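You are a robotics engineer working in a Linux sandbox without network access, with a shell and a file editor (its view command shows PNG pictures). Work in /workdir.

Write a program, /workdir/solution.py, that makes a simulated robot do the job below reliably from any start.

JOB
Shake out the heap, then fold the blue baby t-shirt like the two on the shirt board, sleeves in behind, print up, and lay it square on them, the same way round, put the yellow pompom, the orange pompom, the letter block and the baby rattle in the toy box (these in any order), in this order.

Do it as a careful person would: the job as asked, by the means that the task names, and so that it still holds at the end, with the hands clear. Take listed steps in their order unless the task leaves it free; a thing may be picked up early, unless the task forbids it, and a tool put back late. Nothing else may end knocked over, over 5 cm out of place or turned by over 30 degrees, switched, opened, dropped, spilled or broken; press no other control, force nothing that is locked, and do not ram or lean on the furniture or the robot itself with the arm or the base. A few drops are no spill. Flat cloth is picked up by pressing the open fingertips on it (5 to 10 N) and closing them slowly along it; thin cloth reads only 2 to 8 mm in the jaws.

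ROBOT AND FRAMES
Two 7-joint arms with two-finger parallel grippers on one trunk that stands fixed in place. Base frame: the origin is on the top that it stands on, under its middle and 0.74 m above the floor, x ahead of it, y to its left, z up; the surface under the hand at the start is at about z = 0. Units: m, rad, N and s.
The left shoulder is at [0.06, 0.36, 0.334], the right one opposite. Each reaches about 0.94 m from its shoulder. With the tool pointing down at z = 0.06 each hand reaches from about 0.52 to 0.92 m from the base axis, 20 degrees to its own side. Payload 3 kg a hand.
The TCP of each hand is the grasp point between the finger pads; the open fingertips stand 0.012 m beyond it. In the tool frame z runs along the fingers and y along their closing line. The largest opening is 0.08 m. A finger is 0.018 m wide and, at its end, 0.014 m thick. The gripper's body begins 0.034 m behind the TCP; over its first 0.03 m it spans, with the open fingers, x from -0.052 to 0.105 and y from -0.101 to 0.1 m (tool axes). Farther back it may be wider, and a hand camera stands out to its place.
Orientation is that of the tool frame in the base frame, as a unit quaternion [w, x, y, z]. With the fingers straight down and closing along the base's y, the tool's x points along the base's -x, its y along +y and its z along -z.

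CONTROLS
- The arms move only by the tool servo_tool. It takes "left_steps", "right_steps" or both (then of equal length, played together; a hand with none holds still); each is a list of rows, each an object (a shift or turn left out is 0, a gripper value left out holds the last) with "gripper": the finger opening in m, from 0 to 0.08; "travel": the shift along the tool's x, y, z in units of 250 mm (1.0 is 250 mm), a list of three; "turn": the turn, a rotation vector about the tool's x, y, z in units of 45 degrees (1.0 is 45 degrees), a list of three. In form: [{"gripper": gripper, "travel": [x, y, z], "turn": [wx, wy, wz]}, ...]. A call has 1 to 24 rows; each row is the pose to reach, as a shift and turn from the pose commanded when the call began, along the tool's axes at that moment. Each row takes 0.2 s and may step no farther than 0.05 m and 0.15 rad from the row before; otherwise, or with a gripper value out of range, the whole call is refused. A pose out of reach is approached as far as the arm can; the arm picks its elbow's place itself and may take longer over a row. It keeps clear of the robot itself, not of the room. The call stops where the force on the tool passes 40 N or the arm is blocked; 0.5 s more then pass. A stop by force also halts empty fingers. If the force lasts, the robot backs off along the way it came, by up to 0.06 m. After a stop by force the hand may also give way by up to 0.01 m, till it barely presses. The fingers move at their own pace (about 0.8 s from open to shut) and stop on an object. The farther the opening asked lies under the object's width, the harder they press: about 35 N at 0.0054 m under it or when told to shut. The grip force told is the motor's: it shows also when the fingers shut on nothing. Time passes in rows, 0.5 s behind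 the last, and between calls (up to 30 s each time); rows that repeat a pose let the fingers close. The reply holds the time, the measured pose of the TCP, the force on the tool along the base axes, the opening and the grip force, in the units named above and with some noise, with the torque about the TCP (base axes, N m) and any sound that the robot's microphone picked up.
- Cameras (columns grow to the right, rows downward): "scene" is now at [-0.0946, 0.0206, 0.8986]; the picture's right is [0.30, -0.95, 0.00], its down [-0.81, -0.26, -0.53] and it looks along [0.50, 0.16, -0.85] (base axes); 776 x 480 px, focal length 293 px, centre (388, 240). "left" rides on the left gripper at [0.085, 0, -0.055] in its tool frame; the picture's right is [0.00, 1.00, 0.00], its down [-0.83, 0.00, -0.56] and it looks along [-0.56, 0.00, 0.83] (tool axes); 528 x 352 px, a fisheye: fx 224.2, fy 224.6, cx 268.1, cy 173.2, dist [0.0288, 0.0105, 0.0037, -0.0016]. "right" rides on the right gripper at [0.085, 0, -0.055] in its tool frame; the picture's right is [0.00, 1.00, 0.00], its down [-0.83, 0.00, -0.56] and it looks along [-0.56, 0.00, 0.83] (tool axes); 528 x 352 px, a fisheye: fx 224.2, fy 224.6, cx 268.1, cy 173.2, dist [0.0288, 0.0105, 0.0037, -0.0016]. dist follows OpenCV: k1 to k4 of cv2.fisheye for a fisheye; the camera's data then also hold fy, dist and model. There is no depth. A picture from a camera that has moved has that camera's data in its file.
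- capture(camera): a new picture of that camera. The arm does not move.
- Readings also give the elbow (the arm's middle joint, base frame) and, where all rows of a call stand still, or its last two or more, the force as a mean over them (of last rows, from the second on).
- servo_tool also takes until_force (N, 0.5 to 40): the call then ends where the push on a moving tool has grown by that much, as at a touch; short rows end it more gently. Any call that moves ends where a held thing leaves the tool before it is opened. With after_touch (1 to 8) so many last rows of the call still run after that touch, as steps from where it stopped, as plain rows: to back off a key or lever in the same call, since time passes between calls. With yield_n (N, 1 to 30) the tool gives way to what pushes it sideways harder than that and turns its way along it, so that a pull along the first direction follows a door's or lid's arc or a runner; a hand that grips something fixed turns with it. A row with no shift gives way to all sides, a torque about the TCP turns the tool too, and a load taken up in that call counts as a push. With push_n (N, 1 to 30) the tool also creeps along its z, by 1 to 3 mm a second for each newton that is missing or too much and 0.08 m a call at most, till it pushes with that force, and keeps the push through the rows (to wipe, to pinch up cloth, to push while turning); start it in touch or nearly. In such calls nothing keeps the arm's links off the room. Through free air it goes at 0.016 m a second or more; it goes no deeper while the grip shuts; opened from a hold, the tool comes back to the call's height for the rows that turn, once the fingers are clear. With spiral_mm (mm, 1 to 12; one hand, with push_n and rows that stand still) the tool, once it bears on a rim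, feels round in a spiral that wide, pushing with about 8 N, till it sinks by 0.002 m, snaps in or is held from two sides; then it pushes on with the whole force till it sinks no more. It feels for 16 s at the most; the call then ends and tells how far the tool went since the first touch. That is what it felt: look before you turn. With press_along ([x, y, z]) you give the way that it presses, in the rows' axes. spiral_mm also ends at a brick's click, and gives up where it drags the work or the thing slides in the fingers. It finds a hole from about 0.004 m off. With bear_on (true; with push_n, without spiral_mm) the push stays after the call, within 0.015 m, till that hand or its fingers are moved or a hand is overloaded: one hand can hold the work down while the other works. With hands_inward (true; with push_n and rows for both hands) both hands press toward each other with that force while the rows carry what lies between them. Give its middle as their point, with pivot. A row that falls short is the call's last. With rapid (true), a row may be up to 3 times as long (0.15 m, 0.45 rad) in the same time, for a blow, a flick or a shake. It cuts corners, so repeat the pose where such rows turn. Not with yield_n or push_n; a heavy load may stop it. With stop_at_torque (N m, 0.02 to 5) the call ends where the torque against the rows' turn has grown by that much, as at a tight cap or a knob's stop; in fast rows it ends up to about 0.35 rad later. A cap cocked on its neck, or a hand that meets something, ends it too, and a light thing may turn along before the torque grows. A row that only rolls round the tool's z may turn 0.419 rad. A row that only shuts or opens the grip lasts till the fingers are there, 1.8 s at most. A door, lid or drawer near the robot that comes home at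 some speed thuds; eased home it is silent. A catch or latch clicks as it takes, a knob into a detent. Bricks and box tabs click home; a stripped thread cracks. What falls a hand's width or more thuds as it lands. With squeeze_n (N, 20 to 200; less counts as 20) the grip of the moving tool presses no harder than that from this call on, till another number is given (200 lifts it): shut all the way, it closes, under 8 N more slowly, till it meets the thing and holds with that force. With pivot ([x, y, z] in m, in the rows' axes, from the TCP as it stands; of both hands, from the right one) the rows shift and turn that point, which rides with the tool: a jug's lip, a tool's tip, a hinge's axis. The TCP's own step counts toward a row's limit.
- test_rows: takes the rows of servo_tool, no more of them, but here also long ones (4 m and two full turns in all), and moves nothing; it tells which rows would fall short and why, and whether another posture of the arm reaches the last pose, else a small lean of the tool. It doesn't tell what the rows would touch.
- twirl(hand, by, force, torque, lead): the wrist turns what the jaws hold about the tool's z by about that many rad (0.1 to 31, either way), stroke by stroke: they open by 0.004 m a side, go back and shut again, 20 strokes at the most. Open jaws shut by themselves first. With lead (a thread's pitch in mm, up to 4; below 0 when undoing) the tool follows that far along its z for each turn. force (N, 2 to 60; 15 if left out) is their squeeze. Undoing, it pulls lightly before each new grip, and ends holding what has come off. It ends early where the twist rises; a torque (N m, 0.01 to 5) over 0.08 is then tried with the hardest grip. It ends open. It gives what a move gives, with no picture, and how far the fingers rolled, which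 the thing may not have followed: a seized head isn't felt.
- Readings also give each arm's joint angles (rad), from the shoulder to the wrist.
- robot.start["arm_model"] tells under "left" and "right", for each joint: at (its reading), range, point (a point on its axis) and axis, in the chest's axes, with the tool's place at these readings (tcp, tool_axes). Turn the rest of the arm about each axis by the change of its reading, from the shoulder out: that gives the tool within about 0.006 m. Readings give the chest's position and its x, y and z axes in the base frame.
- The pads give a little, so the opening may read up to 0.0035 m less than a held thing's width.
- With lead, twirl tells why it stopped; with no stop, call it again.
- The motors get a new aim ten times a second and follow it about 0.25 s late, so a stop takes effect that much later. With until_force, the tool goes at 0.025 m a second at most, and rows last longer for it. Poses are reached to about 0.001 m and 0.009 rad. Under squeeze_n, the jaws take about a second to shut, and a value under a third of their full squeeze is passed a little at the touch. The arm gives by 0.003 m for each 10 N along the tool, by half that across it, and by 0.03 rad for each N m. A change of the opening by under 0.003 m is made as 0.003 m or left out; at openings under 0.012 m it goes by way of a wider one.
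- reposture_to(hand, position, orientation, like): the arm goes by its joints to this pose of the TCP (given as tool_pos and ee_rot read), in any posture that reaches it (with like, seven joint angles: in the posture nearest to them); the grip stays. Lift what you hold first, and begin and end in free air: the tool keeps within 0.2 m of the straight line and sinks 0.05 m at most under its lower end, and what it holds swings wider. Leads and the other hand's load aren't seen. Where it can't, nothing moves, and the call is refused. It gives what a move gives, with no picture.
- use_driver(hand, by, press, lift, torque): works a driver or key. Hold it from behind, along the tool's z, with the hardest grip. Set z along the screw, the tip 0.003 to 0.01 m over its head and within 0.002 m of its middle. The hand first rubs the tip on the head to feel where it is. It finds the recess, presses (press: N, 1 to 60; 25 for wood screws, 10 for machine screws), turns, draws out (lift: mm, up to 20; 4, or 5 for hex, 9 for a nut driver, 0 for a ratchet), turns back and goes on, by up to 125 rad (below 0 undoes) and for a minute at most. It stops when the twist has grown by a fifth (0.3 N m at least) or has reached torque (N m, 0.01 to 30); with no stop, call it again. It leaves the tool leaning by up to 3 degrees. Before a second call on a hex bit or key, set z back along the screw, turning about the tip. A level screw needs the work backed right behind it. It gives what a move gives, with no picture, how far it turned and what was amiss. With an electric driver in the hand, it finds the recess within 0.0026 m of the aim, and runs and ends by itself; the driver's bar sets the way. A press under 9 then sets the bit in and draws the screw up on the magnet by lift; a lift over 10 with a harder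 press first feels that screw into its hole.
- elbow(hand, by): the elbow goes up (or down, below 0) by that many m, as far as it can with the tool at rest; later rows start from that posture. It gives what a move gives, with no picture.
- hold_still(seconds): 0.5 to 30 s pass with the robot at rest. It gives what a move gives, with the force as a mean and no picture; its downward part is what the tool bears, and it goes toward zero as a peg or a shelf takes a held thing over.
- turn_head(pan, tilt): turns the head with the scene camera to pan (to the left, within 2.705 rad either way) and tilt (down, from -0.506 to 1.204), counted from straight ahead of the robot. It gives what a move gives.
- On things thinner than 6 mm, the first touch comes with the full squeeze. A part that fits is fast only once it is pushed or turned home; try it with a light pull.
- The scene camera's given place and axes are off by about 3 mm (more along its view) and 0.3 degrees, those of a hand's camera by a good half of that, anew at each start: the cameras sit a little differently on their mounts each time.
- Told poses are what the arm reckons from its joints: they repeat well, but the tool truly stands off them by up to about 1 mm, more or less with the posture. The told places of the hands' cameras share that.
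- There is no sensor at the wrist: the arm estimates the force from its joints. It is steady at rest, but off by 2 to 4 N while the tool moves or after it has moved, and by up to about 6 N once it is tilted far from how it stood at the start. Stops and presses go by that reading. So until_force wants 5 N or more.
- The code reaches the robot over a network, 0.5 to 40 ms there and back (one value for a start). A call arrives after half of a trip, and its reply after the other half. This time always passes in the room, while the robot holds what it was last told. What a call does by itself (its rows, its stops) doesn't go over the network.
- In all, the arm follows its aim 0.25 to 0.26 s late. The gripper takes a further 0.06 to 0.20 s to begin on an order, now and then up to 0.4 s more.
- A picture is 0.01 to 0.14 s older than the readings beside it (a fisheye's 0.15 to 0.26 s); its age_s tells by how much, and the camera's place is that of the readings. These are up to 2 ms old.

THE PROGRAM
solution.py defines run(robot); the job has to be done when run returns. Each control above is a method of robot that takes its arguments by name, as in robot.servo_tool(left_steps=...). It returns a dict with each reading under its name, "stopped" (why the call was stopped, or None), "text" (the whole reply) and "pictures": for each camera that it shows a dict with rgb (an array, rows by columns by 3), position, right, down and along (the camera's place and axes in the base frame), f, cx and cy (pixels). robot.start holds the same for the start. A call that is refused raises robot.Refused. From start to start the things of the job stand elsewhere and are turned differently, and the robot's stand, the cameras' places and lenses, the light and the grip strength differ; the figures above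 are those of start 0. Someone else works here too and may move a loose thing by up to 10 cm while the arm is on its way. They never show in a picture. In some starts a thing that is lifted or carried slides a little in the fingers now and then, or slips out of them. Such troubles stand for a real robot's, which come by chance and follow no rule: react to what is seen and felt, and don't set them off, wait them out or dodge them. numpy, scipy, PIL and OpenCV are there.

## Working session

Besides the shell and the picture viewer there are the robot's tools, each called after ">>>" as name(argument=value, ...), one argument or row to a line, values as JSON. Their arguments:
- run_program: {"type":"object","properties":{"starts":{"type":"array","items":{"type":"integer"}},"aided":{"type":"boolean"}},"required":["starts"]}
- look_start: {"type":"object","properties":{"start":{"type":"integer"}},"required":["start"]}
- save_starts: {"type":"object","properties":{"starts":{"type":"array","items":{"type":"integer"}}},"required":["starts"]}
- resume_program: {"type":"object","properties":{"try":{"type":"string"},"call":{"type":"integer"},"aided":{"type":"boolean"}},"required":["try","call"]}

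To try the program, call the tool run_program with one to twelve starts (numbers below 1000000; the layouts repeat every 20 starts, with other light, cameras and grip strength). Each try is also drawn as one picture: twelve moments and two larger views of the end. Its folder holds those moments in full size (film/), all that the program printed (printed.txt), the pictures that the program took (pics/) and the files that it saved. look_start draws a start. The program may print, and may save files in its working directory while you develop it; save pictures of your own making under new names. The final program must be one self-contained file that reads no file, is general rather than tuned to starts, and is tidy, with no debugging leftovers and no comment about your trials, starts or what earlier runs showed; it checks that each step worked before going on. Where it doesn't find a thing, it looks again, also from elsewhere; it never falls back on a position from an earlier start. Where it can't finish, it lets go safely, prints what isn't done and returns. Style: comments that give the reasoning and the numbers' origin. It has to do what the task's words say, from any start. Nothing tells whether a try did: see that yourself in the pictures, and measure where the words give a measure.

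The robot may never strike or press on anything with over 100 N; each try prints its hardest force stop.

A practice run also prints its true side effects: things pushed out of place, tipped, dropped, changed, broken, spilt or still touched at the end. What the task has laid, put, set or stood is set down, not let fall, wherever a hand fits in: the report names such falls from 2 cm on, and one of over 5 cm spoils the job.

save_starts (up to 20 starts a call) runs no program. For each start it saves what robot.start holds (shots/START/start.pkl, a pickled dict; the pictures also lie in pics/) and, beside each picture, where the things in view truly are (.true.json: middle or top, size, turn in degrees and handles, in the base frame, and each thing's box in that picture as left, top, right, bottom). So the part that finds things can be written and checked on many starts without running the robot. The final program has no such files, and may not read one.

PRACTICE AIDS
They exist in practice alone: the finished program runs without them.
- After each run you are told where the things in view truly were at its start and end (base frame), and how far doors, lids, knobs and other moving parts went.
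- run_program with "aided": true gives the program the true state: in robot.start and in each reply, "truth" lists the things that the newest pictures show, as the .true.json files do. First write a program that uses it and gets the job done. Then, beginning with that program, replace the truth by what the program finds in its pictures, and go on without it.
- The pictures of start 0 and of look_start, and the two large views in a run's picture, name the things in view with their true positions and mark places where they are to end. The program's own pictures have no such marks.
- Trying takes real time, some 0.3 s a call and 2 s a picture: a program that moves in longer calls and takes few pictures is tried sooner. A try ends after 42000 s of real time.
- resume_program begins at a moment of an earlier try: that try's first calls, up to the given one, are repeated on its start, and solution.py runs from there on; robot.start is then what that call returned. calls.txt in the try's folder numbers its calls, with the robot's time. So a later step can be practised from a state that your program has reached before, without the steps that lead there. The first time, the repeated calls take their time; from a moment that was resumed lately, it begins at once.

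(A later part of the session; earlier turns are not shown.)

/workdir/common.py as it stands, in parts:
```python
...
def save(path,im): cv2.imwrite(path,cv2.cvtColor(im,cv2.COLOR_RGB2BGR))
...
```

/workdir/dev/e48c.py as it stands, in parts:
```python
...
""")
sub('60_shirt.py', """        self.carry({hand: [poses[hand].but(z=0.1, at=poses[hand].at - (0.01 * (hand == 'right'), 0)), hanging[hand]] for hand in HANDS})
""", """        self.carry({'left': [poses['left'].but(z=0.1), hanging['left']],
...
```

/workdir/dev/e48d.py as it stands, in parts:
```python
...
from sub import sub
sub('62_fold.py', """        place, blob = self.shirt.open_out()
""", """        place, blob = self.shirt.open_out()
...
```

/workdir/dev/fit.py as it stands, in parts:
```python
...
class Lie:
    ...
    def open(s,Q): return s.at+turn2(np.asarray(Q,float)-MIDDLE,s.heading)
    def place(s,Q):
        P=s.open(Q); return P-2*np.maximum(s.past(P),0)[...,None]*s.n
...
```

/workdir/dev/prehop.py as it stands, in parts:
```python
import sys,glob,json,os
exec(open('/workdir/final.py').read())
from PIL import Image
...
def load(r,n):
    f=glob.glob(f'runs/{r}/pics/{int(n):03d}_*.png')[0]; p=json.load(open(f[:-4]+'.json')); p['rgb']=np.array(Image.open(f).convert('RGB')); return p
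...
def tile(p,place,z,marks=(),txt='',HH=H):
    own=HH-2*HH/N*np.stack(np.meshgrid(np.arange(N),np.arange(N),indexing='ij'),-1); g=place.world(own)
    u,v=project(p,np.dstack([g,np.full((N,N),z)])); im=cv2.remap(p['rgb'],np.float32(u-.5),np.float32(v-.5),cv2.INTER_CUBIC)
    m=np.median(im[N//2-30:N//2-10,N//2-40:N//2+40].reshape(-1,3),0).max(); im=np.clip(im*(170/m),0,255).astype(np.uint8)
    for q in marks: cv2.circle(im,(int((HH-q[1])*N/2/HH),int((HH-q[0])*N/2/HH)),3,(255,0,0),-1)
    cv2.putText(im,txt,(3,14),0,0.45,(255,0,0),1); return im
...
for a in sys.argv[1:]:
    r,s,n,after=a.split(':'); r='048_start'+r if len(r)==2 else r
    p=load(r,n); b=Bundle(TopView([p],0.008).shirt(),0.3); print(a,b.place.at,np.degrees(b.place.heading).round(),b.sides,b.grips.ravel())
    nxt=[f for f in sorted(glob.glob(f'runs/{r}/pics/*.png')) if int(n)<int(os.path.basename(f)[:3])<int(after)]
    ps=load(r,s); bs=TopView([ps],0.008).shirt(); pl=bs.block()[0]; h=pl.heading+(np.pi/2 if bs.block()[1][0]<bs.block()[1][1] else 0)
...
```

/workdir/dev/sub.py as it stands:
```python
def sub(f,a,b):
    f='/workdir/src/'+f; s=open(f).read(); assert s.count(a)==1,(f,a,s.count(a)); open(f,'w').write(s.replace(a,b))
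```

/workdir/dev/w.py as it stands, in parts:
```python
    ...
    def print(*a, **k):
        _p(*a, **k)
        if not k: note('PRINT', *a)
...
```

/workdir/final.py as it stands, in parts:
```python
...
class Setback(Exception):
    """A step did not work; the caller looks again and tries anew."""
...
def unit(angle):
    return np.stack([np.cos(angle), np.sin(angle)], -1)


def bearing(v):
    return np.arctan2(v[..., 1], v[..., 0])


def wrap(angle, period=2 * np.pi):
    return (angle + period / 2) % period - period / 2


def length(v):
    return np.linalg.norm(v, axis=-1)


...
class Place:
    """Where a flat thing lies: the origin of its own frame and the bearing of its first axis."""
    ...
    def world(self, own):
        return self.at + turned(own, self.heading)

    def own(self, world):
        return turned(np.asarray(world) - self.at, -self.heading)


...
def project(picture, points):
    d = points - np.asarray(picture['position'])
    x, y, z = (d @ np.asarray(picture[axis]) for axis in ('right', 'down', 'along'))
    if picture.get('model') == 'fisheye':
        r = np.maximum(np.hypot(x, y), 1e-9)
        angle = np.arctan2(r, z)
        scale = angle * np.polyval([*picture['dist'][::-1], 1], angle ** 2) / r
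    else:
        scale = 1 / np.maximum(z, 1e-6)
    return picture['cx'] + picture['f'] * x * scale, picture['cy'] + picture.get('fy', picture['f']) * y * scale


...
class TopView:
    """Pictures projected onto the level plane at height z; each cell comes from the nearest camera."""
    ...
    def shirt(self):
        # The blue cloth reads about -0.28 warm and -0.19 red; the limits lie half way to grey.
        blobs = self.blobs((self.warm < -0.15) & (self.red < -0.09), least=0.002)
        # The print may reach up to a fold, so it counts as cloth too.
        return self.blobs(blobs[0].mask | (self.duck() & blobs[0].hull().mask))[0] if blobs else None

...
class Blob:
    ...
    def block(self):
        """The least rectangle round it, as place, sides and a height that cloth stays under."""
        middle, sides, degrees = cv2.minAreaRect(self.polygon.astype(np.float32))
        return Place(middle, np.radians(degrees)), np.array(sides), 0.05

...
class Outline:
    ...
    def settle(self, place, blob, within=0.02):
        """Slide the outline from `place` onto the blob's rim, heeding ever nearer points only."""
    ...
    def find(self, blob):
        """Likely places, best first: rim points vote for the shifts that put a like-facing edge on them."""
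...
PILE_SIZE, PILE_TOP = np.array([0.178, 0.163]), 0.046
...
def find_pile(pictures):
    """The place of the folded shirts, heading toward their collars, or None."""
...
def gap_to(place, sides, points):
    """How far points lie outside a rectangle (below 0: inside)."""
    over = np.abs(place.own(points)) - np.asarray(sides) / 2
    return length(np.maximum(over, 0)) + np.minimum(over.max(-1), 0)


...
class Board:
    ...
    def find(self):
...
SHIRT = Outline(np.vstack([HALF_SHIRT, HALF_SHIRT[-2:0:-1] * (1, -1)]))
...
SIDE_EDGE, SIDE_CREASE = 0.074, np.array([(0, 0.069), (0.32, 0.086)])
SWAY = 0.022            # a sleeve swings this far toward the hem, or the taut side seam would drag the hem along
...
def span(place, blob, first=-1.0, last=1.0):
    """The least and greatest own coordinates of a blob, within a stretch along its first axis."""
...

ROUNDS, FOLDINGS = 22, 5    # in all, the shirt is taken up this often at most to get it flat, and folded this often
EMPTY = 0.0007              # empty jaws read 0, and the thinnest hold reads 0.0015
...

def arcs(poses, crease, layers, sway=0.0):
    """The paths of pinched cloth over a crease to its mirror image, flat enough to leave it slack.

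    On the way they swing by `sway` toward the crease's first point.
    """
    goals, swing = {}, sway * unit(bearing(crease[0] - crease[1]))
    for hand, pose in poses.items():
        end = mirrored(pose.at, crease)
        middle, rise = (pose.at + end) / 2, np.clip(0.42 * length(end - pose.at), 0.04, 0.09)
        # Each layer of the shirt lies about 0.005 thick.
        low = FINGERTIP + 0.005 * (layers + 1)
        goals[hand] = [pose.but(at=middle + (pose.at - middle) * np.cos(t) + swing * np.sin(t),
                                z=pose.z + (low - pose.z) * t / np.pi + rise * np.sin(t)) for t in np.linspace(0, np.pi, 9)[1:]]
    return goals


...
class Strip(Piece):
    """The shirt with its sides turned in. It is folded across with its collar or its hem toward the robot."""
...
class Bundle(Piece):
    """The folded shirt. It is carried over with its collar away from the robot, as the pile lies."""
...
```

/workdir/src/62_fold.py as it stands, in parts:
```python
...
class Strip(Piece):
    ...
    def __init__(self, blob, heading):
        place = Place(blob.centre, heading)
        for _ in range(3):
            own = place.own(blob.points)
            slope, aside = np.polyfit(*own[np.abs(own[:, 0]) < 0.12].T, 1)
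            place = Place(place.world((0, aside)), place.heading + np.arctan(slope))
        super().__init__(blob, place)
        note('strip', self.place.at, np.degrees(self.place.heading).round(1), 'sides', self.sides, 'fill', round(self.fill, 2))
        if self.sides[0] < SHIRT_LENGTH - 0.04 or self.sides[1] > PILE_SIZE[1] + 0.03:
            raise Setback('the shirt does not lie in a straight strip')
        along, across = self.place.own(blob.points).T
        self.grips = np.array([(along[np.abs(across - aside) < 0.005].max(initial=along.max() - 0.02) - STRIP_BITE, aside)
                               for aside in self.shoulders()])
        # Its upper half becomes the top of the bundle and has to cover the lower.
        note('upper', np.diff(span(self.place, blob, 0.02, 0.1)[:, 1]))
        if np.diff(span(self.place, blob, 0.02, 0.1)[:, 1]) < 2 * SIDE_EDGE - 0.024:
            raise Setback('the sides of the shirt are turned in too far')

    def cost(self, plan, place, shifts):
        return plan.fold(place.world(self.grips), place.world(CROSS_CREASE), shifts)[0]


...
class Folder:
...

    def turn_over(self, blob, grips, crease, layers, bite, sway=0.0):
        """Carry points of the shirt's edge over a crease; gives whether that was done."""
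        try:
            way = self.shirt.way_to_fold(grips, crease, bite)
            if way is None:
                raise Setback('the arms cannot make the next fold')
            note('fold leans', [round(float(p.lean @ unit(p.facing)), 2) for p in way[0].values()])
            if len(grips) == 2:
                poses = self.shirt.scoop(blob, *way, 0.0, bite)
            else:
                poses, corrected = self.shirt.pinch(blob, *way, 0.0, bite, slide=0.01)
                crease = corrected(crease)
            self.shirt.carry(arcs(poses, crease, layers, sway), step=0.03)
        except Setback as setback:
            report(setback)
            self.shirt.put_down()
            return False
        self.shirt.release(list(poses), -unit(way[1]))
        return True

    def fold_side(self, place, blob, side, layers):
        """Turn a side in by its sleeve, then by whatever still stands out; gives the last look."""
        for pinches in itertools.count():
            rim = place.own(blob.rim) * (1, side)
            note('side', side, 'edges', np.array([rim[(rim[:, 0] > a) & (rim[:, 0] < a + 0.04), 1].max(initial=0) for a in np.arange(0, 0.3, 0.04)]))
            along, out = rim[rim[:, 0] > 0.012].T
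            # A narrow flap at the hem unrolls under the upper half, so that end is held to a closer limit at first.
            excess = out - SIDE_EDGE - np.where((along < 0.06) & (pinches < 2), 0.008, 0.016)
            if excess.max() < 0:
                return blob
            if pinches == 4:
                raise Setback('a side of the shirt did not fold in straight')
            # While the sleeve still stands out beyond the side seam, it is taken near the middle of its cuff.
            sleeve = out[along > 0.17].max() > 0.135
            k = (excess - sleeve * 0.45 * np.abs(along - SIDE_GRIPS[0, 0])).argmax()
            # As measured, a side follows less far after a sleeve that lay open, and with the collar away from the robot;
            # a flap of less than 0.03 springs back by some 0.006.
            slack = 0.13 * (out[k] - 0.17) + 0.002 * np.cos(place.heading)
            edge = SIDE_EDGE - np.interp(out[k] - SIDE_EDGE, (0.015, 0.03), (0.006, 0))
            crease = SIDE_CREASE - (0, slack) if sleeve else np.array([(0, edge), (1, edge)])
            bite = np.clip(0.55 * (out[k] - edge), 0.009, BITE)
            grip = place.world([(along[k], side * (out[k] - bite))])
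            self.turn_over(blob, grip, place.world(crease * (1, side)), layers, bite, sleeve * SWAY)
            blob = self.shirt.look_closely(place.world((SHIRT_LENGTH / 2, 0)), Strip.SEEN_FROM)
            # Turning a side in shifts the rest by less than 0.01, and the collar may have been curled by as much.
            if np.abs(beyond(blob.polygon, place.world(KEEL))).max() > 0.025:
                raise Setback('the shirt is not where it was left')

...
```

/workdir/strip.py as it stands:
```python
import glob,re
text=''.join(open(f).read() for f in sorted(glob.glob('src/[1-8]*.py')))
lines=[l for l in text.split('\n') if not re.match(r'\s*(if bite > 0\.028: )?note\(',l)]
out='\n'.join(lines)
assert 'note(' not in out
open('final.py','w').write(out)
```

View /workdir/pics/b.png

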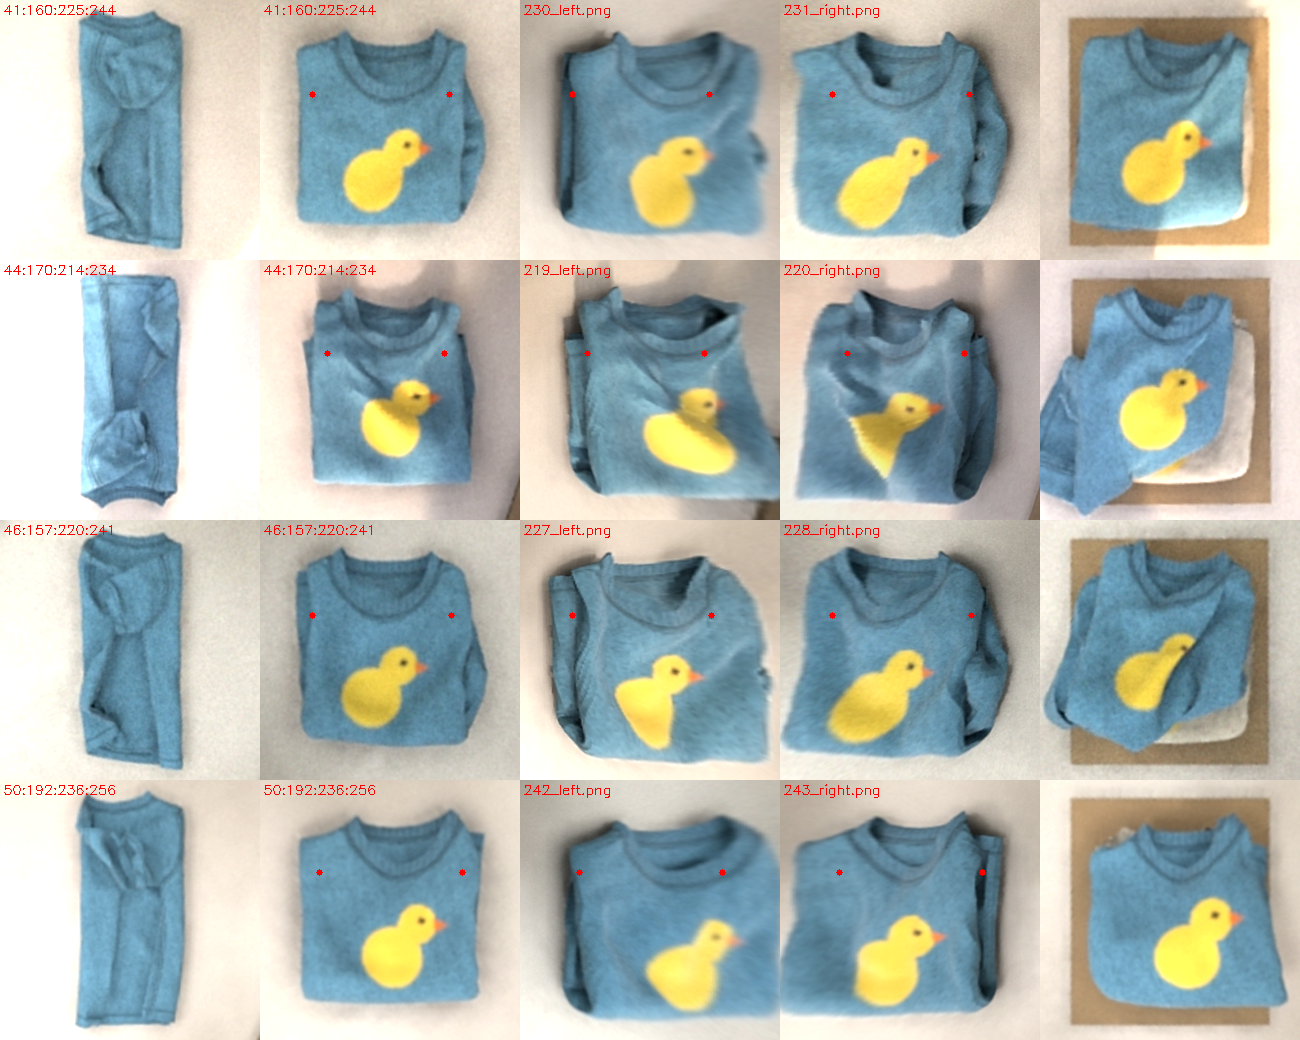

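View /workdir/pics/a.png

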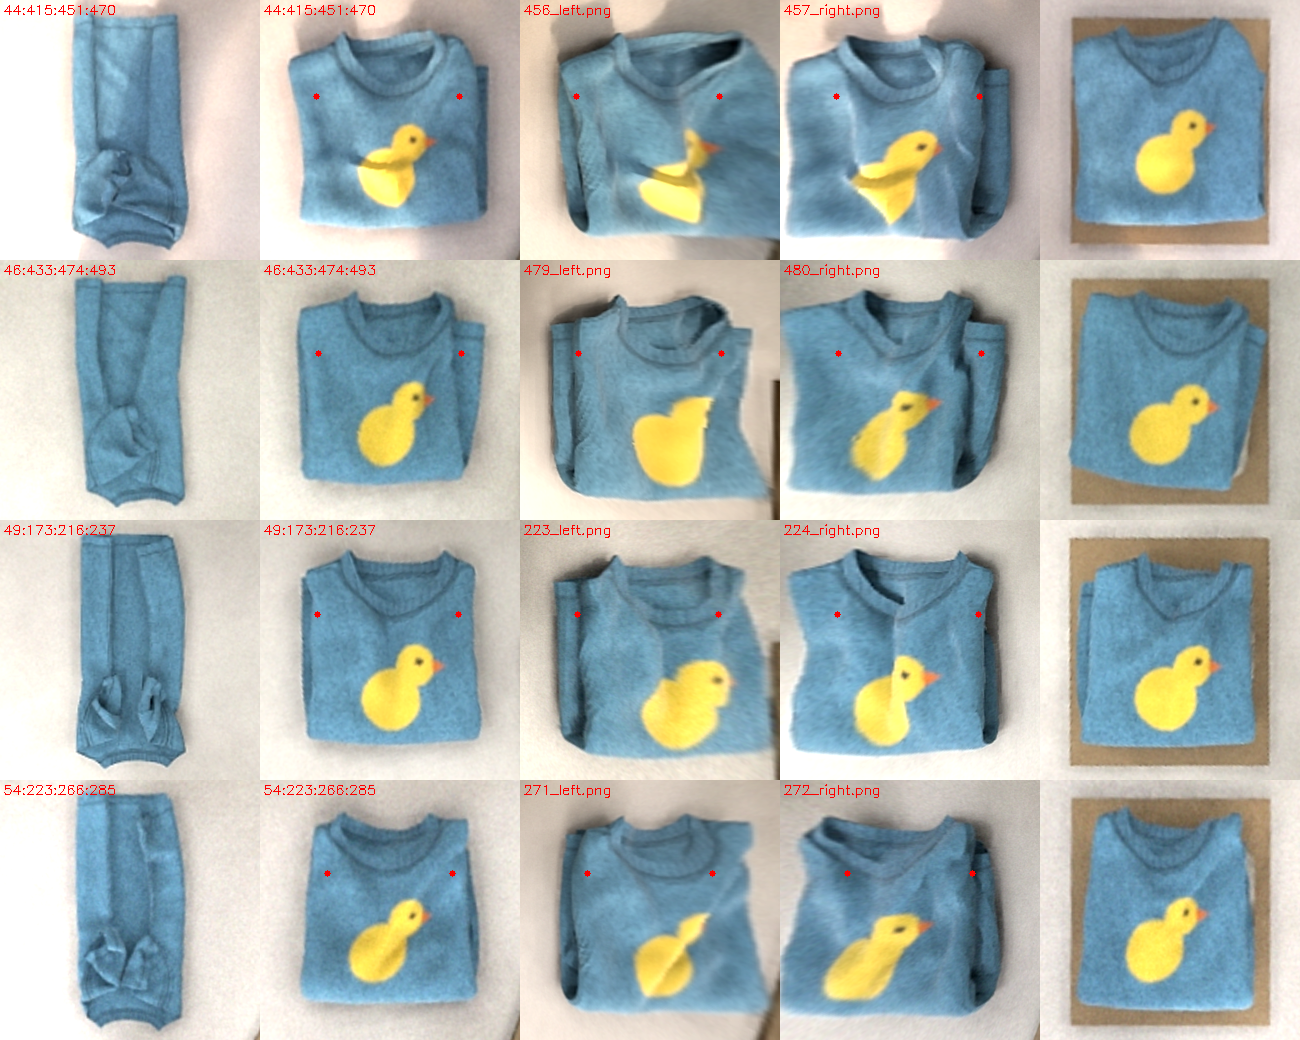

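```bash
cd /workdir; cat > dev/sidef.py <<'E'
import sys,glob,json,os
src=open('/workdir/dev/prehop.py').read(); exec(src[:src.index('rows=[]')])
N=250
rows=[]
for a in sys.argv[1:]:
    r,*ns=a.split(':'); r='048_start'+r if len(r)==2 else r
    b=TopView([load(r,ns[0])],0.008).shirt(); place=SHIRT.settle(SHIRT.find(b)[0],b); print(a,np.degrees(place.heading).round())
    t=[]
    for n in ns:
        p=load(r,n); b=TopView([p],0.008).shirt(); P=Place(place.world((0,-0.005)),place.heading); marks=[]
        for side in (1,-1):
            rim=P.own(b.rim)*(1,side); e=np.array([rim[(rim[:,0]>x)&(rim[:,0]<x+0.04),1].max(initial=0) for x in np.arange(0,0.3,0.04)])
            along,out=rim[rim[:,0]>0.012].T; ex=out-SIDE_EDGE-np.where(along<0.06,0.008,0.016)
            hem=rim[(rim[:,1]>0.035)&(rim[:,1]<0.065),0].min()
            print('  ',n,side,(e*1000).astype(int),'k',along[ex.argmax()].round(3),'old k',along[out.argmax()].round(3),'hem',hem.round(3))
            if ex.max()>0 and out[along>0.17].max()<0.135: marks.append((along[ex.argmax()]-0.17,side*out[ex.argmax()]))
        t.append(tile(p,Place(P.world((0.17,0)),P.heading),0.008,marks,f'{r[-2:]}:{n}',0.2))
    while len(t)<5: t.append(0*t[0])
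    rows.append(np.hstack(t[:5]))
Image.fromarray(np.vstack(rows)).save('pics/a.png')
E
python3 dev/sidef.py 41:113:133:147:160 46:110:130:144:157 44:124:144:157:170 54:172:191:204:217 49:126:146:159:173
```

```text
41:113:133:147:160 28.0
   113 1 [127 129 130 131 175 204 207 162] k 0.248 old k 0.248 hem -0.0
   113 -1 [124 118 119 121 163 183 191 146] k 0.257 old k 0.257 hem 0.001
   133 1 [104 114  94  73  69  71  74  75] k 0.048 old k 0.048 hem 0.011
   133 -1 [125 120 120 122 163 184 192 142] k 0.251 old k 0.251 hem -0.001
   147 1 [64 69 70 68 69 72 74 74] k 0.059 old k 0.277 hem 0.011
   147 -1 [124 119 120 123 161 183 192 147] k 0.253 old k 0.253 hem -0.001
   160 1 [64 68 70 68 70 73 76 75] k 0.272 old k 0.272 hem 0.009
   160 -1 [76 75 75 74 73 73 74 72] k 0.034 old k 0.034 hem -0.008
46:110:130:144:157 32.0
   110 1 [133 134 133 133 167 198 208 156] k 0.255 old k 0.255 hem -0.001
   110 -1 [113 111 113 116 160 190 192 145] k 0.248 old k 0.248 hem -0.0
   130 1 [117 123 107  83  77  81  85  86] k 0.046 old k 0.046 hem 0.01
   130 -1 [114 111 113 117 163 191 194 142] k 0.247 old k 0.247 hem 0.001
   144 1 [68 75 77 75 78 81 85 86] k 0.285 old k 0.285 hem 0.007
   144 -1 [114 112 114 117 163 191 194 147] k 0.252 old k 0.252 hem 0.0
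   157 1 [69 76 77 74 77 80 84 85] k 0.287 old k 0.287 hem 0.007
   157 -1 [74 71 69 66 66 64 65 64] k 0.02 old k 0.02 hem -0.007
44:124:144:157:170 204.0
   124 1 [133 134 133 132 175 206 207 166] k 0.245 old k 0.245 hem -0.0
   124 -1 [106 107 108 109 141 163 171 144] k 0.255 old k 0.255 hem 0.001
   144 1 [112 116 106  76  68  70  72  70] k 0.049 old k 0.049 hem 0.004
   144 -1 [108 109 109 111 140 164 172 146] k 0.26 old k 0.26 hem 0.001
   157 1 [69 72 71 70 69 71 72 72] k 0.046 old k 0.272 hem 0.002
   157 -1 [107 109 109 111 136 163 172 150] k 0.263 old k 0.263 hem 0.002
   170 1 [69 71 72 70 69 71 72 71] k 0.038 old k 0.27 hem 0.001
   170 -1 [72 68 67 65 64 65 66 67] k 0.016 old k 0.016 hem 0.002
54:172:191:204:217 207.0
   172 1 [131 130 132 132 139 168 175 162] k 0.266 old k 0.266 hem 0.005
   172 -1 [123 121 121 121 156 159 152 141] k 0.203 old k 0.203 hem 0.003
   191 1 [113 113  83  76  76  78  79  79] k 0.044 old k 0.044 hem 0.011
   191 -1 [121 120 120 119 155 157 150 140] k 0.204 old k 0.204 hem 0.004
   204 1 [67 75 79 81 80 79 78 79] k 0.158 old k 0.158 hem -0.002
   204 -1 [120 120 120 120 154 157 152 141] k 0.204 old k 0.204 hem 0.002
   217 1 [68 75 80 82 82 79 79 80] k 0.188 old k 0.188 hem -0.003
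   217 -1 [74 75 75 74 74 71 72 68] k 0.056 old k 0.061 hem -0.005
49:126:146:159:173 200.0
   126 1 [134 134 134 135 137 155 160 153] k 0.265 old k 0.265 hem -0.002
   126 -1 [121 124 124 124 127 152 153 151] k 0.262 old k 0.262 hem -0.001
   146 1 [92 89 83 75 69 64 59 69] k 0.028 old k 0.028 hem 0.01
   146 -1 [120 122 122 123 125 150 154 150] k 0.265 old k 0.265 hem 0.003
   159 1 [70 75 77 76 74 67 63 68] k 0.059 old k 0.115 hem 0.005
   159 -1 [117 121 122 122 126 151 154 151] k 0.266 old k 0.266 hem 0.001
   173 1 [67 74 76 75 73 69 64 66] k 0.059 old k 0.119 hem 0.006
   173 -1 [70 72 74 76 77 79 87 89] k 0.302 old k 0.302 hem 0.001
```

View /workdir/pics/a.png

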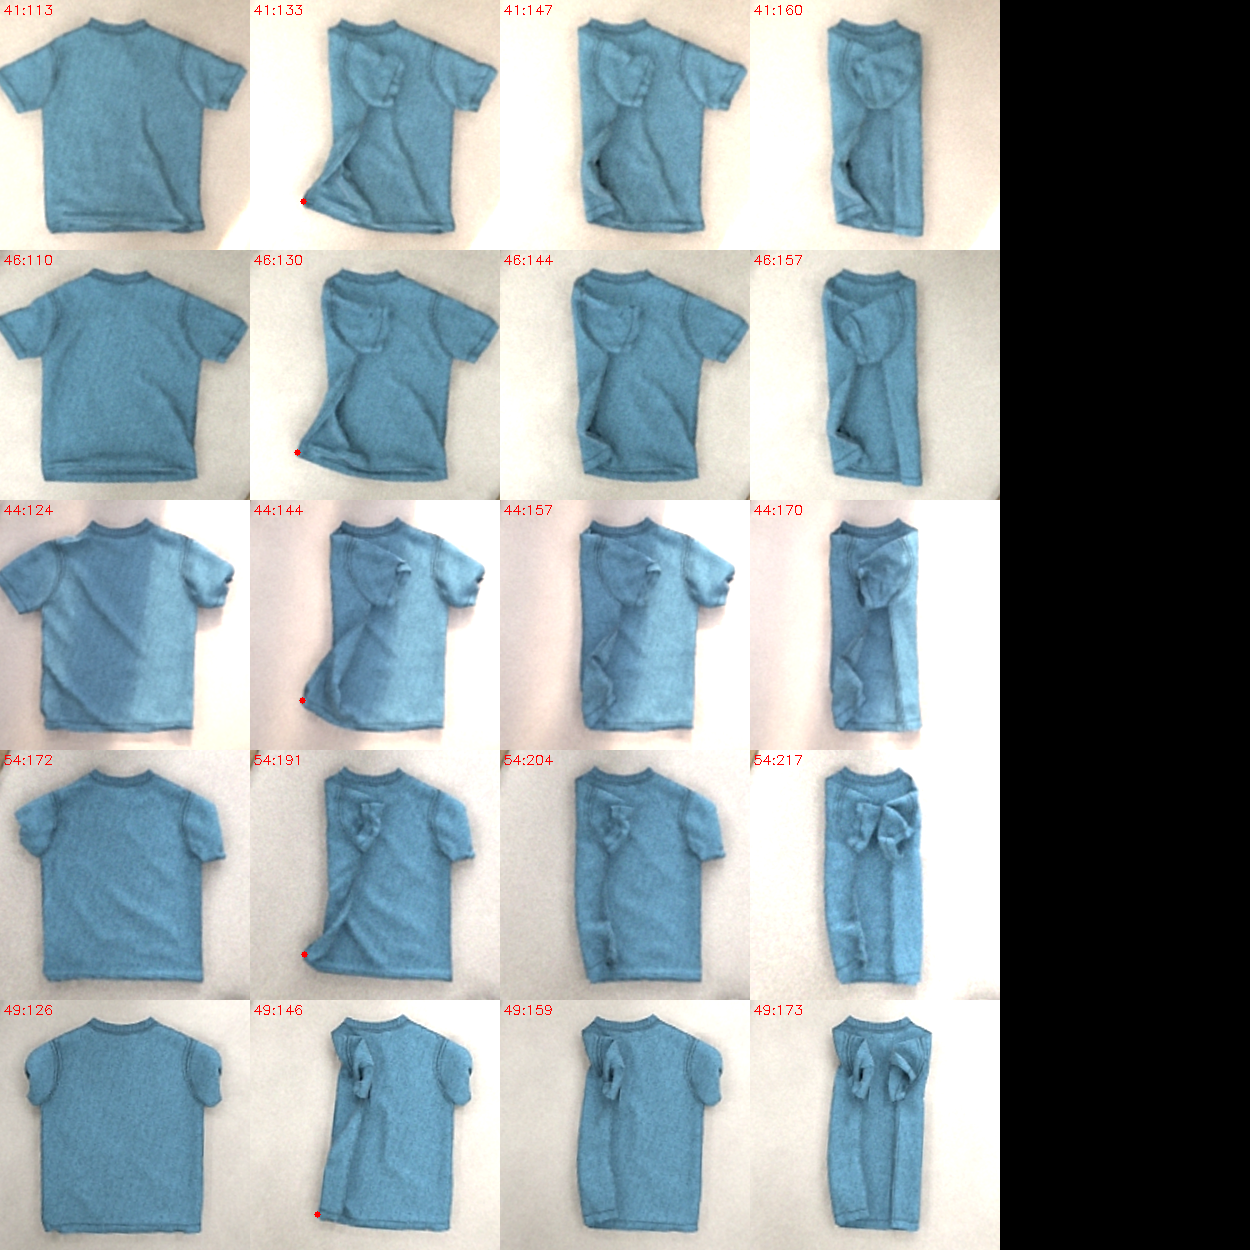

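```bash
cd /workdir; cat > dev/t_hem.py <<'E'
import sys,glob,json,os
exec(open('/workdir/final.py').read())
from PIL import Image
from multiprocessing import Pool
np.set_printoptions(precision=3,suppress=True,linewidth=200)
def meta(f): return json.load(open(f[:-4]+'.json'))
def work(r):
    out=['== '+r]; head=None; strip=None; seen=False
    for f in sorted(glob.glob(f'{r}/pics/*.png')):
        n=os.path.basename(f)[:3]; p=meta(f)
        if n=='000' or 'left' in f: continue
        if 'right' in f and (p['position'][2]<0.3 or p['along'][2]>-0.93): continue
        p['rgb']=np.array(Image.open(f).convert('RGB'))
        b=TopView([p],0.008).shirt()
        if b is None or not b.whole: continue
        if 'scene' in f:
            if b.area<0.045 and b.centre[1]<-0.3:
                pile=find_pile([p]); b=TopView([p],PILE_TOP).shirt()
                if pile and length(pile.at-b.centre)<0.05: out.append(f'   {n} scene over {(span(pile,b)*[[-1],[1]]-PILE_SIZE/2).ravel()} at {pile.at} {np.degrees(pile.heading):.0f}')
            continue
        if p['position'][2]>0.47:
            if b.area>0.08: head=SHIRT.find(b)[0].heading
            elif b.area<0.056 and head is not None:
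                pl,s,_=b.block(); h=pl.heading+(np.pi/2 if s[0]<s[1] else 0); h=head+wrap(h-head,np.pi)
                try: S=Strip(b,h)
                except Setback: continue
                along,across=S.place.own(b.points).T; lo,hi=span(S.place,b,-0.15,-0.11)[:,1]
                hem=lambda a: along[np.abs(across-a)<0.004].min()+S.sides[0]/2
                strip=f'   {n} strip {S.sides} hem at ±.055 {hem(0.055):.3f} {hem(-0.055):.3f} mid {hem(0):.3f} corners {hem(hi-0.012):.3f} {hem(lo+0.012):.3f}'; seen=False
        elif 0.018<b.area<0.036 and strip and not seen:
            pile=find_pile([p])
            if pile is not None and gap_to(pile,PILE_SIZE,b.centre)<0.02:
                b=TopView([p],0.054).shirt(); seen=True
                try: u=Bundle(b,pile.heading); out.append(strip+f' -> {n} {u.sides} fill {u.fill:.2f} over {(span(pile,b)*[[-1],[1]]-PILE_SIZE/2).ravel()}')
                except Setback as e: out.append(strip+' -> '+str(e))
    return '\n'.join(out)
with Pool(6) as P: print('\n'.join(P.map(work,sorted(glob.glob('runs/04[678]_start*')))))
E
time OMP_NUM_THREADS=1 python3 dev/t_hem.py | cut -c1-190
```

```text
== runs/046_start22
   429 strip [0.327 0.147] hem at ±.055 -0.001 -0.003 mid 0.000 corners -0.002 -0.003 -> 478 [0.174 0.144] fill 0.97 over [-0.004 -0.01   0.002 -0.011]
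   486 scene over [-0.017 -0.     0.013 -0.015] at [ 0.428 -0.358] 0
   501 scene over [-0.006 -0.006  0.    -0.011] at [ 0.429 -0.359] 0
== runs/046_start25
   500 scene over [ 0.007  0.012 -0.011  0.013] at [ 0.42  -0.456] -180
   570 scene over [ 0.007  0.012 -0.011  0.013] at [ 0.428 -0.52 ] 174
== runs/046_start31
   200 strip [0.329 0.143] hem at ±.055 0.001 -0.003 mid 0.002 corners -0.000 -0.003 -> 275 [0.167 0.162] fill 0.94 over [ 0.021  0.001 -0.031 -0.002]
   299 scene over [ 0.009  0.008 -0.015 -0.003] at [ 0.39  -0.464] -1
   306 scene over [ 0.009  0.008 -0.016 -0.002] at [ 0.39  -0.465] -1
   402 scene over [ 0.01   0.015 -0.017 -0.002] at [ 0.419 -0.529] 28
== runs/046_start35
   465 scene over [-0.004  0.012 -0.002  0.005] at [ 0.4   -0.444] 1
   620 strip [0.331 0.15 ] hem at ±.055 0.005 -0.005 mid 0.005 corners 0.004 -0.005 -> 688 [0.175 0.153] fill 0.99 over [ 0.004 -0.001 -0.008 -0.006]
   693 scene over [-0.002  0.011 -0.002 -0.01 ] at [ 0.395 -0.442] -0
== runs/046_start36
   441 strip [0.334 0.143] hem at ±.055 -0.001 -0.003 mid -0.001 corners -0.001 -0.003 -> 503 [0.167 0.147] fill 0.97 over [-0.012 -0.002  0.002 -0.01 ]
   508 scene over [-0.022  0.007  0.012 -0.014] at [ 0.425 -0.361] -0
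   578 scene over [-0.023  0.001  0.016 -0.013] at [ 0.352 -0.427] -27
   596 scene over [-0.023  0.001  0.015 -0.013] at [ 0.352 -0.427] -27
== runs/046_start37
   305 strip [0.331 0.151] hem at ±.055 0.002 -0.002 mid -0.000 corners 0.001 -0.003 -> 374 [0.174 0.162] fill 0.96 over [-0.004 -0.001 -0.001  0.001]
   379 scene over [ 0.001 -0.002 -0.011  0.005] at [ 0.392 -0.456] -180
   456 scene over [ 0.002  0.    -0.013  0.002] at [ 0.44  -0.433] 167
== runs/047_start23
   170 strip [0.325 0.141] hem at ±.055 0.007 -0.003 mid 0.001 corners 0.004 -0.003 -> 234 [0.173 0.147] fill 0.96 over [ 0.003 -0.014 -0.007 -0.002]
   241 scene over [-0.012 -0.008  0.004 -0.001] at [ 0.433 -0.367] 0
   296 scene over [-0.016 -0.002  0.003  0.004] at [ 0.482 -0.531] 11
   315 scene over [-0.016 -0.002  0.003  0.004] at [ 0.482 -0.531] 11
   333 scene over [-0.017 -0.002  0.003  0.004] at [ 0.482 -0.531] 11
== runs/047_start28
   172 strip [0.329 0.155] hem at ±.055 0.001 -0.003 mid -0.000 corners 0.001 -0.002 -> 230 [0.177 0.164] fill 0.94 over [-0.003  0.009  0.003 -0.006]
   236 scene over [-0.012  0.021  0.012 -0.012] at [ 0.433 -0.379] -0
== runs/047_start32
   176 strip [0.333 0.148] hem at ±.055 0.000 -0.005 mid 0.003 corners 0.000 -0.005 -> 226 [0.171 0.163] fill 0.97 over [-0.006 -0.    -0.002  0.001]
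   232 scene over [-0.012  0.003  0.006 -0.004] at [ 0.435 -0.364] -1
   287 scene over [-0.018  0.012  0.008 -0.01 ] at [ 0.432 -0.455] 11
   327 scene over [-0.018  0.011  0.007 -0.009] at [ 0.432 -0.455] 11
== runs/047_start33
   252 scene over [-0.012  0.009  0.02   0.008] at [ 0.431 -0.354] -0
== runs/047_start38
   284 scene over [ 0.004  0.023 -0.02   0.018] at [ 0.431 -0.354] 178
   338 scene over [ 0.006  0.018 -0.02   0.016] at [ 0.356 -0.468] 144
   374 scene over [ 0.006  0.018 -0.02   0.015] at [ 0.356 -0.468] 145
== runs/047_start45
   185 strip [0.328 0.15 ] hem at ±.055 -0.001 -0.000 mid -0.001 corners -0.001 -0.001 -> 245 [0.183 0.154] fill 0.92 over [-0.001 -0.006  0.008 -0.002]
   250 scene over [-0.012  0.009  0.025 -0.006] at [ 0.426 -0.413] 1
   322 scene over [-0.013  0.011 -0.016 -0.007] at [ 0.429 -0.512] -3
   340 scene over [ 0.    -0.02  -0.011  0.027] at [ 0.413 -0.526] -93
== runs/048_start41
   160 strip [0.336 0.144] hem at ±.055 0.016 -0.005 mid 0.004 corners 0.016 -0.005 -> 244 [0.177 0.15 ] fill 0.96 over [-0.001 -0.014 -0.003  0.006]
   250 scene over [-0.003 -0.004  0.007  0.007] at [ 0.416 -0.464] 0
   312 scene over [-0.004 -0.009  0.01   0.005] at [ 0.461 -0.462] -10
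   330 scene over [-0.005 -0.009  0.009  0.005] at [ 0.461 -0.463] -10
   348 scene over [-0.005 -0.008  0.01   0.005] at [ 0.461 -0.462] -10
== runs/048_start44
   170 strip [0.327 0.137] hem at ±.055 0.001 -0.000 mid -0.001 corners 0.001 0.000 -> 234 [0.148 0.232] fill 0.76 over [ 0.018 -0.026 -0.002  0.054]
   242 scene over [ 0.011  0.085  0.04  -0.023] at [ 0.435 -0.365] -179
   476 scene over [-0.014  0.011  0.016  0.   ] at [ 0.434 -0.383] -1
== runs/048_start46
   157 strip [0.334 0.145] hem at ±.055 0.015 -0.005 mid 0.005 corners 0.015 -0.005 -> 241 [0.184 0.166] fill 0.84 over [-0.003 -0.008  0.004  0.029]
   433 strip [0.324 0.156] hem at ±.055 0.001 -0.003 mid 0.006 corners -0.002 -0.003 -> 493 [0.17  0.163] fill 0.95 over [-0.001  0.001 -0.004  0.007]
   499 scene over [-0.007  0.011  0.006  0.003] at [ 0.417 -0.399] 10
   546 scene over [-0.007  0.013  0.005  0.003] at [ 0.442 -0.534] 11
== runs/048_start49
   173 strip [0.33 0.15] hem at ±.055 0.001 -0.000 mid -0.001 corners 0.001 -0.001 -> 237 [0.167 0.158] fill 0.97 over [-0.002 -0.007 -0.008  0.002]
   243 scene over [-0.01   0.005 -0.001 -0.002] at [ 0.413 -0.382] 10
   298 scene over [-0.007  0.012 -0.008 -0.002] at [ 0.448 -0.555] 26
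   317 scene over [-0.007  0.011 -0.008 -0.003] at [ 0.448 -0.554] 26
== runs/048_start50
   192 strip [0.329 0.15 ] hem at ±.055 -0.003 0.001 mid 0.001 corners -0.006 0.002 -> 256 [0.167 0.174] fill 0.89 over [-0.002  0.02  -0.009 -0.008]
   308 scene over [-0.002  0.024 -0.001  0.055] at [ 0.437 -0.357] -1
   506 strip [0.332 0.153] hem at ±.055 0.008 -0.000 mid -0.000 corners 0.005 -0.004 -> 573 [0.165 0.166] fill 0.92 over [-0.011  0.004 -0.002 -0.002]
   579 scene over [-0.02   0.02   0.013 -0.013] at [ 0.411 -0.44 ] 1
   669 scene over [-0.02   0.007  0.014 -0.008] at [ 0.38  -0.387] -25
== runs/048_start54
   223 strip [0.333 0.154] hem at ±.055 0.001 -0.004 mid 0.001 corners 0.002 -0.005 -> 285 [0.177 0.155] fill 0.94 over [ 0.    -0.006 -0.002 -0.001]
   291 scene over [-0.01   0.001  0.01  -0.01 ] at [ 0.439 -0.38 ] -0
   363 scene over [-0.012  0.001  0.014 -0.01 ] at [ 0.415 -0.512] -14
real	0m49.173s
user	1m26.393s
sys	0m9.094s
```

```bash
cd /workdir; cat > dev/e49.py <<'E'
import sys; sys.path.insert(0,'dev')
from sub import sub
sub('60_shirt.py', "def arcs(poses, crease, layers, sway=0.0):", "def arcs(poses, crease, layers, sway=0.0, drift=0.0):")
sub('60_shirt.py', "    On the way they swing by `sway` toward the crease's first point.\n", "    On the way they swing by `sway` toward the crease's first point, and they end `drift` nearer to it.\n")
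sub('60_shirt.py', "goals, swing = {}, sway * unit(bearing(crease[0] - crease[1]))", "goals, back = {}, unit(bearing(crease[0] - crease[1]))")
sub('60_shirt.py', "np.cos(t) + swing * np.sin(t),", "np.cos(t) + back * (sway * np.sin(t) + drift * np.sin(t / 2)),")
sub('60_shirt.py', "ROUNDS, FOLDINGS = 22, 5 ", "ROUNDS, FOLDINGS = 26, 5 ")
sub('62_fold.py', "def turn_over(self, blob, grips, crease, layers, bite, sway=0.0):", "def turn_over(self, blob, grips, crease, layers, bite, sway=0.0, drift=0.0):")
sub('62_fold.py', "arcs(poses, crease, layers, sway)", "arcs(poses, crease, layers, sway, drift)")
sub('62_fold.py', """            self.turn_over(blob, grip, place.world(crease * (1, side)), layers, bite, sleeve * SWAY)
""", """            # A corner of the hem that did not turn over has been dragged toward the collar; its pinch belongs 0.015 from the hem.
            drift = np.clip(along[k] - 0.015, 0, 0.035) if along[k] < 0.07 and out[k] > 0.1 else 0.0
            self.turn_over(blob, grip, place.world(crease * (1, side)), layers, bite, sleeve * SWAY, drift)
""")
sub('62_fold.py', """            raise Setback('the sides of the shirt are turned in too far')
""", """            raise Setback('the sides of the shirt are turned in too far')
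        # The bundle will be carried with 0.025 of the hem in each hand, and half of that would slip out.
        if max(along[np.abs(across - aside) < 0.005].min(initial=0) for aside in (-0.055, 0.055)) + self.sides[0] / 2 > 0.012:
            raise Setback('the hem of the shirt lies askew')
""")
E
python3 dev/e49.py; python3 strip.py; python3 dev/lint.py final.py; python3 dev/t_mock2.py 2>&1 | grep -E "ERROR|grip|Trace" | cut -c1-200 | uniq; python3 dev/t_mock.py 0 2>&1 | grep -E "^OK|ERROR|^setback"; cat > dev/t_hem2.py <<'E'
import glob
src=open('/workdir/dev/t_hem.py').read().replace("except Setback: continue","except Setback as e: out.append(f'   {n} {b.area:.4f} REJECT {e}'); continue")
exec(src)
E
OMP_NUM_THREADS=1 python3 dev/t_hem2.py | grep -E "==|REJECT" | cut -c1-150
```

```text
   grip [[0.028 0.074]] crease [0.068 0.068] (2, np.float64(0.009), np.float64(0.0), 0.0)
   grip [[0.018 0.075]] crease [0.068 0.068] (2, np.float64(0.009036497471675294), np.float64(0.0), 0.0)
   grip [[0.015 0.094]] crease [0.074 0.074] (2, np.float64(0.022), np.float64(0.0), np.float64(0.0003397070758971374))
   grip [[0.308 0.082]] crease [0.071 0.071] (2, np.float64(0.013723476194211893), np.float64(0.0), 0.0)
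setback side a side of the shirt did not fold in straight
OK bring 0.9 s
OK cross 15.0 s
OK bring 27.7 s
OK hop 27.1 s
== runs/046_start22
== runs/046_start25
== runs/046_start31
== runs/046_start35
== runs/046_start36
== runs/046_start37
== runs/047_start23
== runs/047_start28
== runs/047_start32
== runs/047_start33
== runs/047_start38
== runs/047_start45
== runs/048_start41
   160 0.0470 REJECT the hem of the shirt lies askew
== runs/048_start44
== runs/048_start46
   157 0.0467 REJECT the hem of the shirt lies askew
== runs/048_start49
== runs/048_start50
== runs/048_start54
```

```bash
cd /workdir; cp final.py solution.py; rm -rf bak/src_049; cp -r src bak/src_049; cp final.py bak/final_049.py; wc -l solution.py
```

```text
2057 solution.py
```

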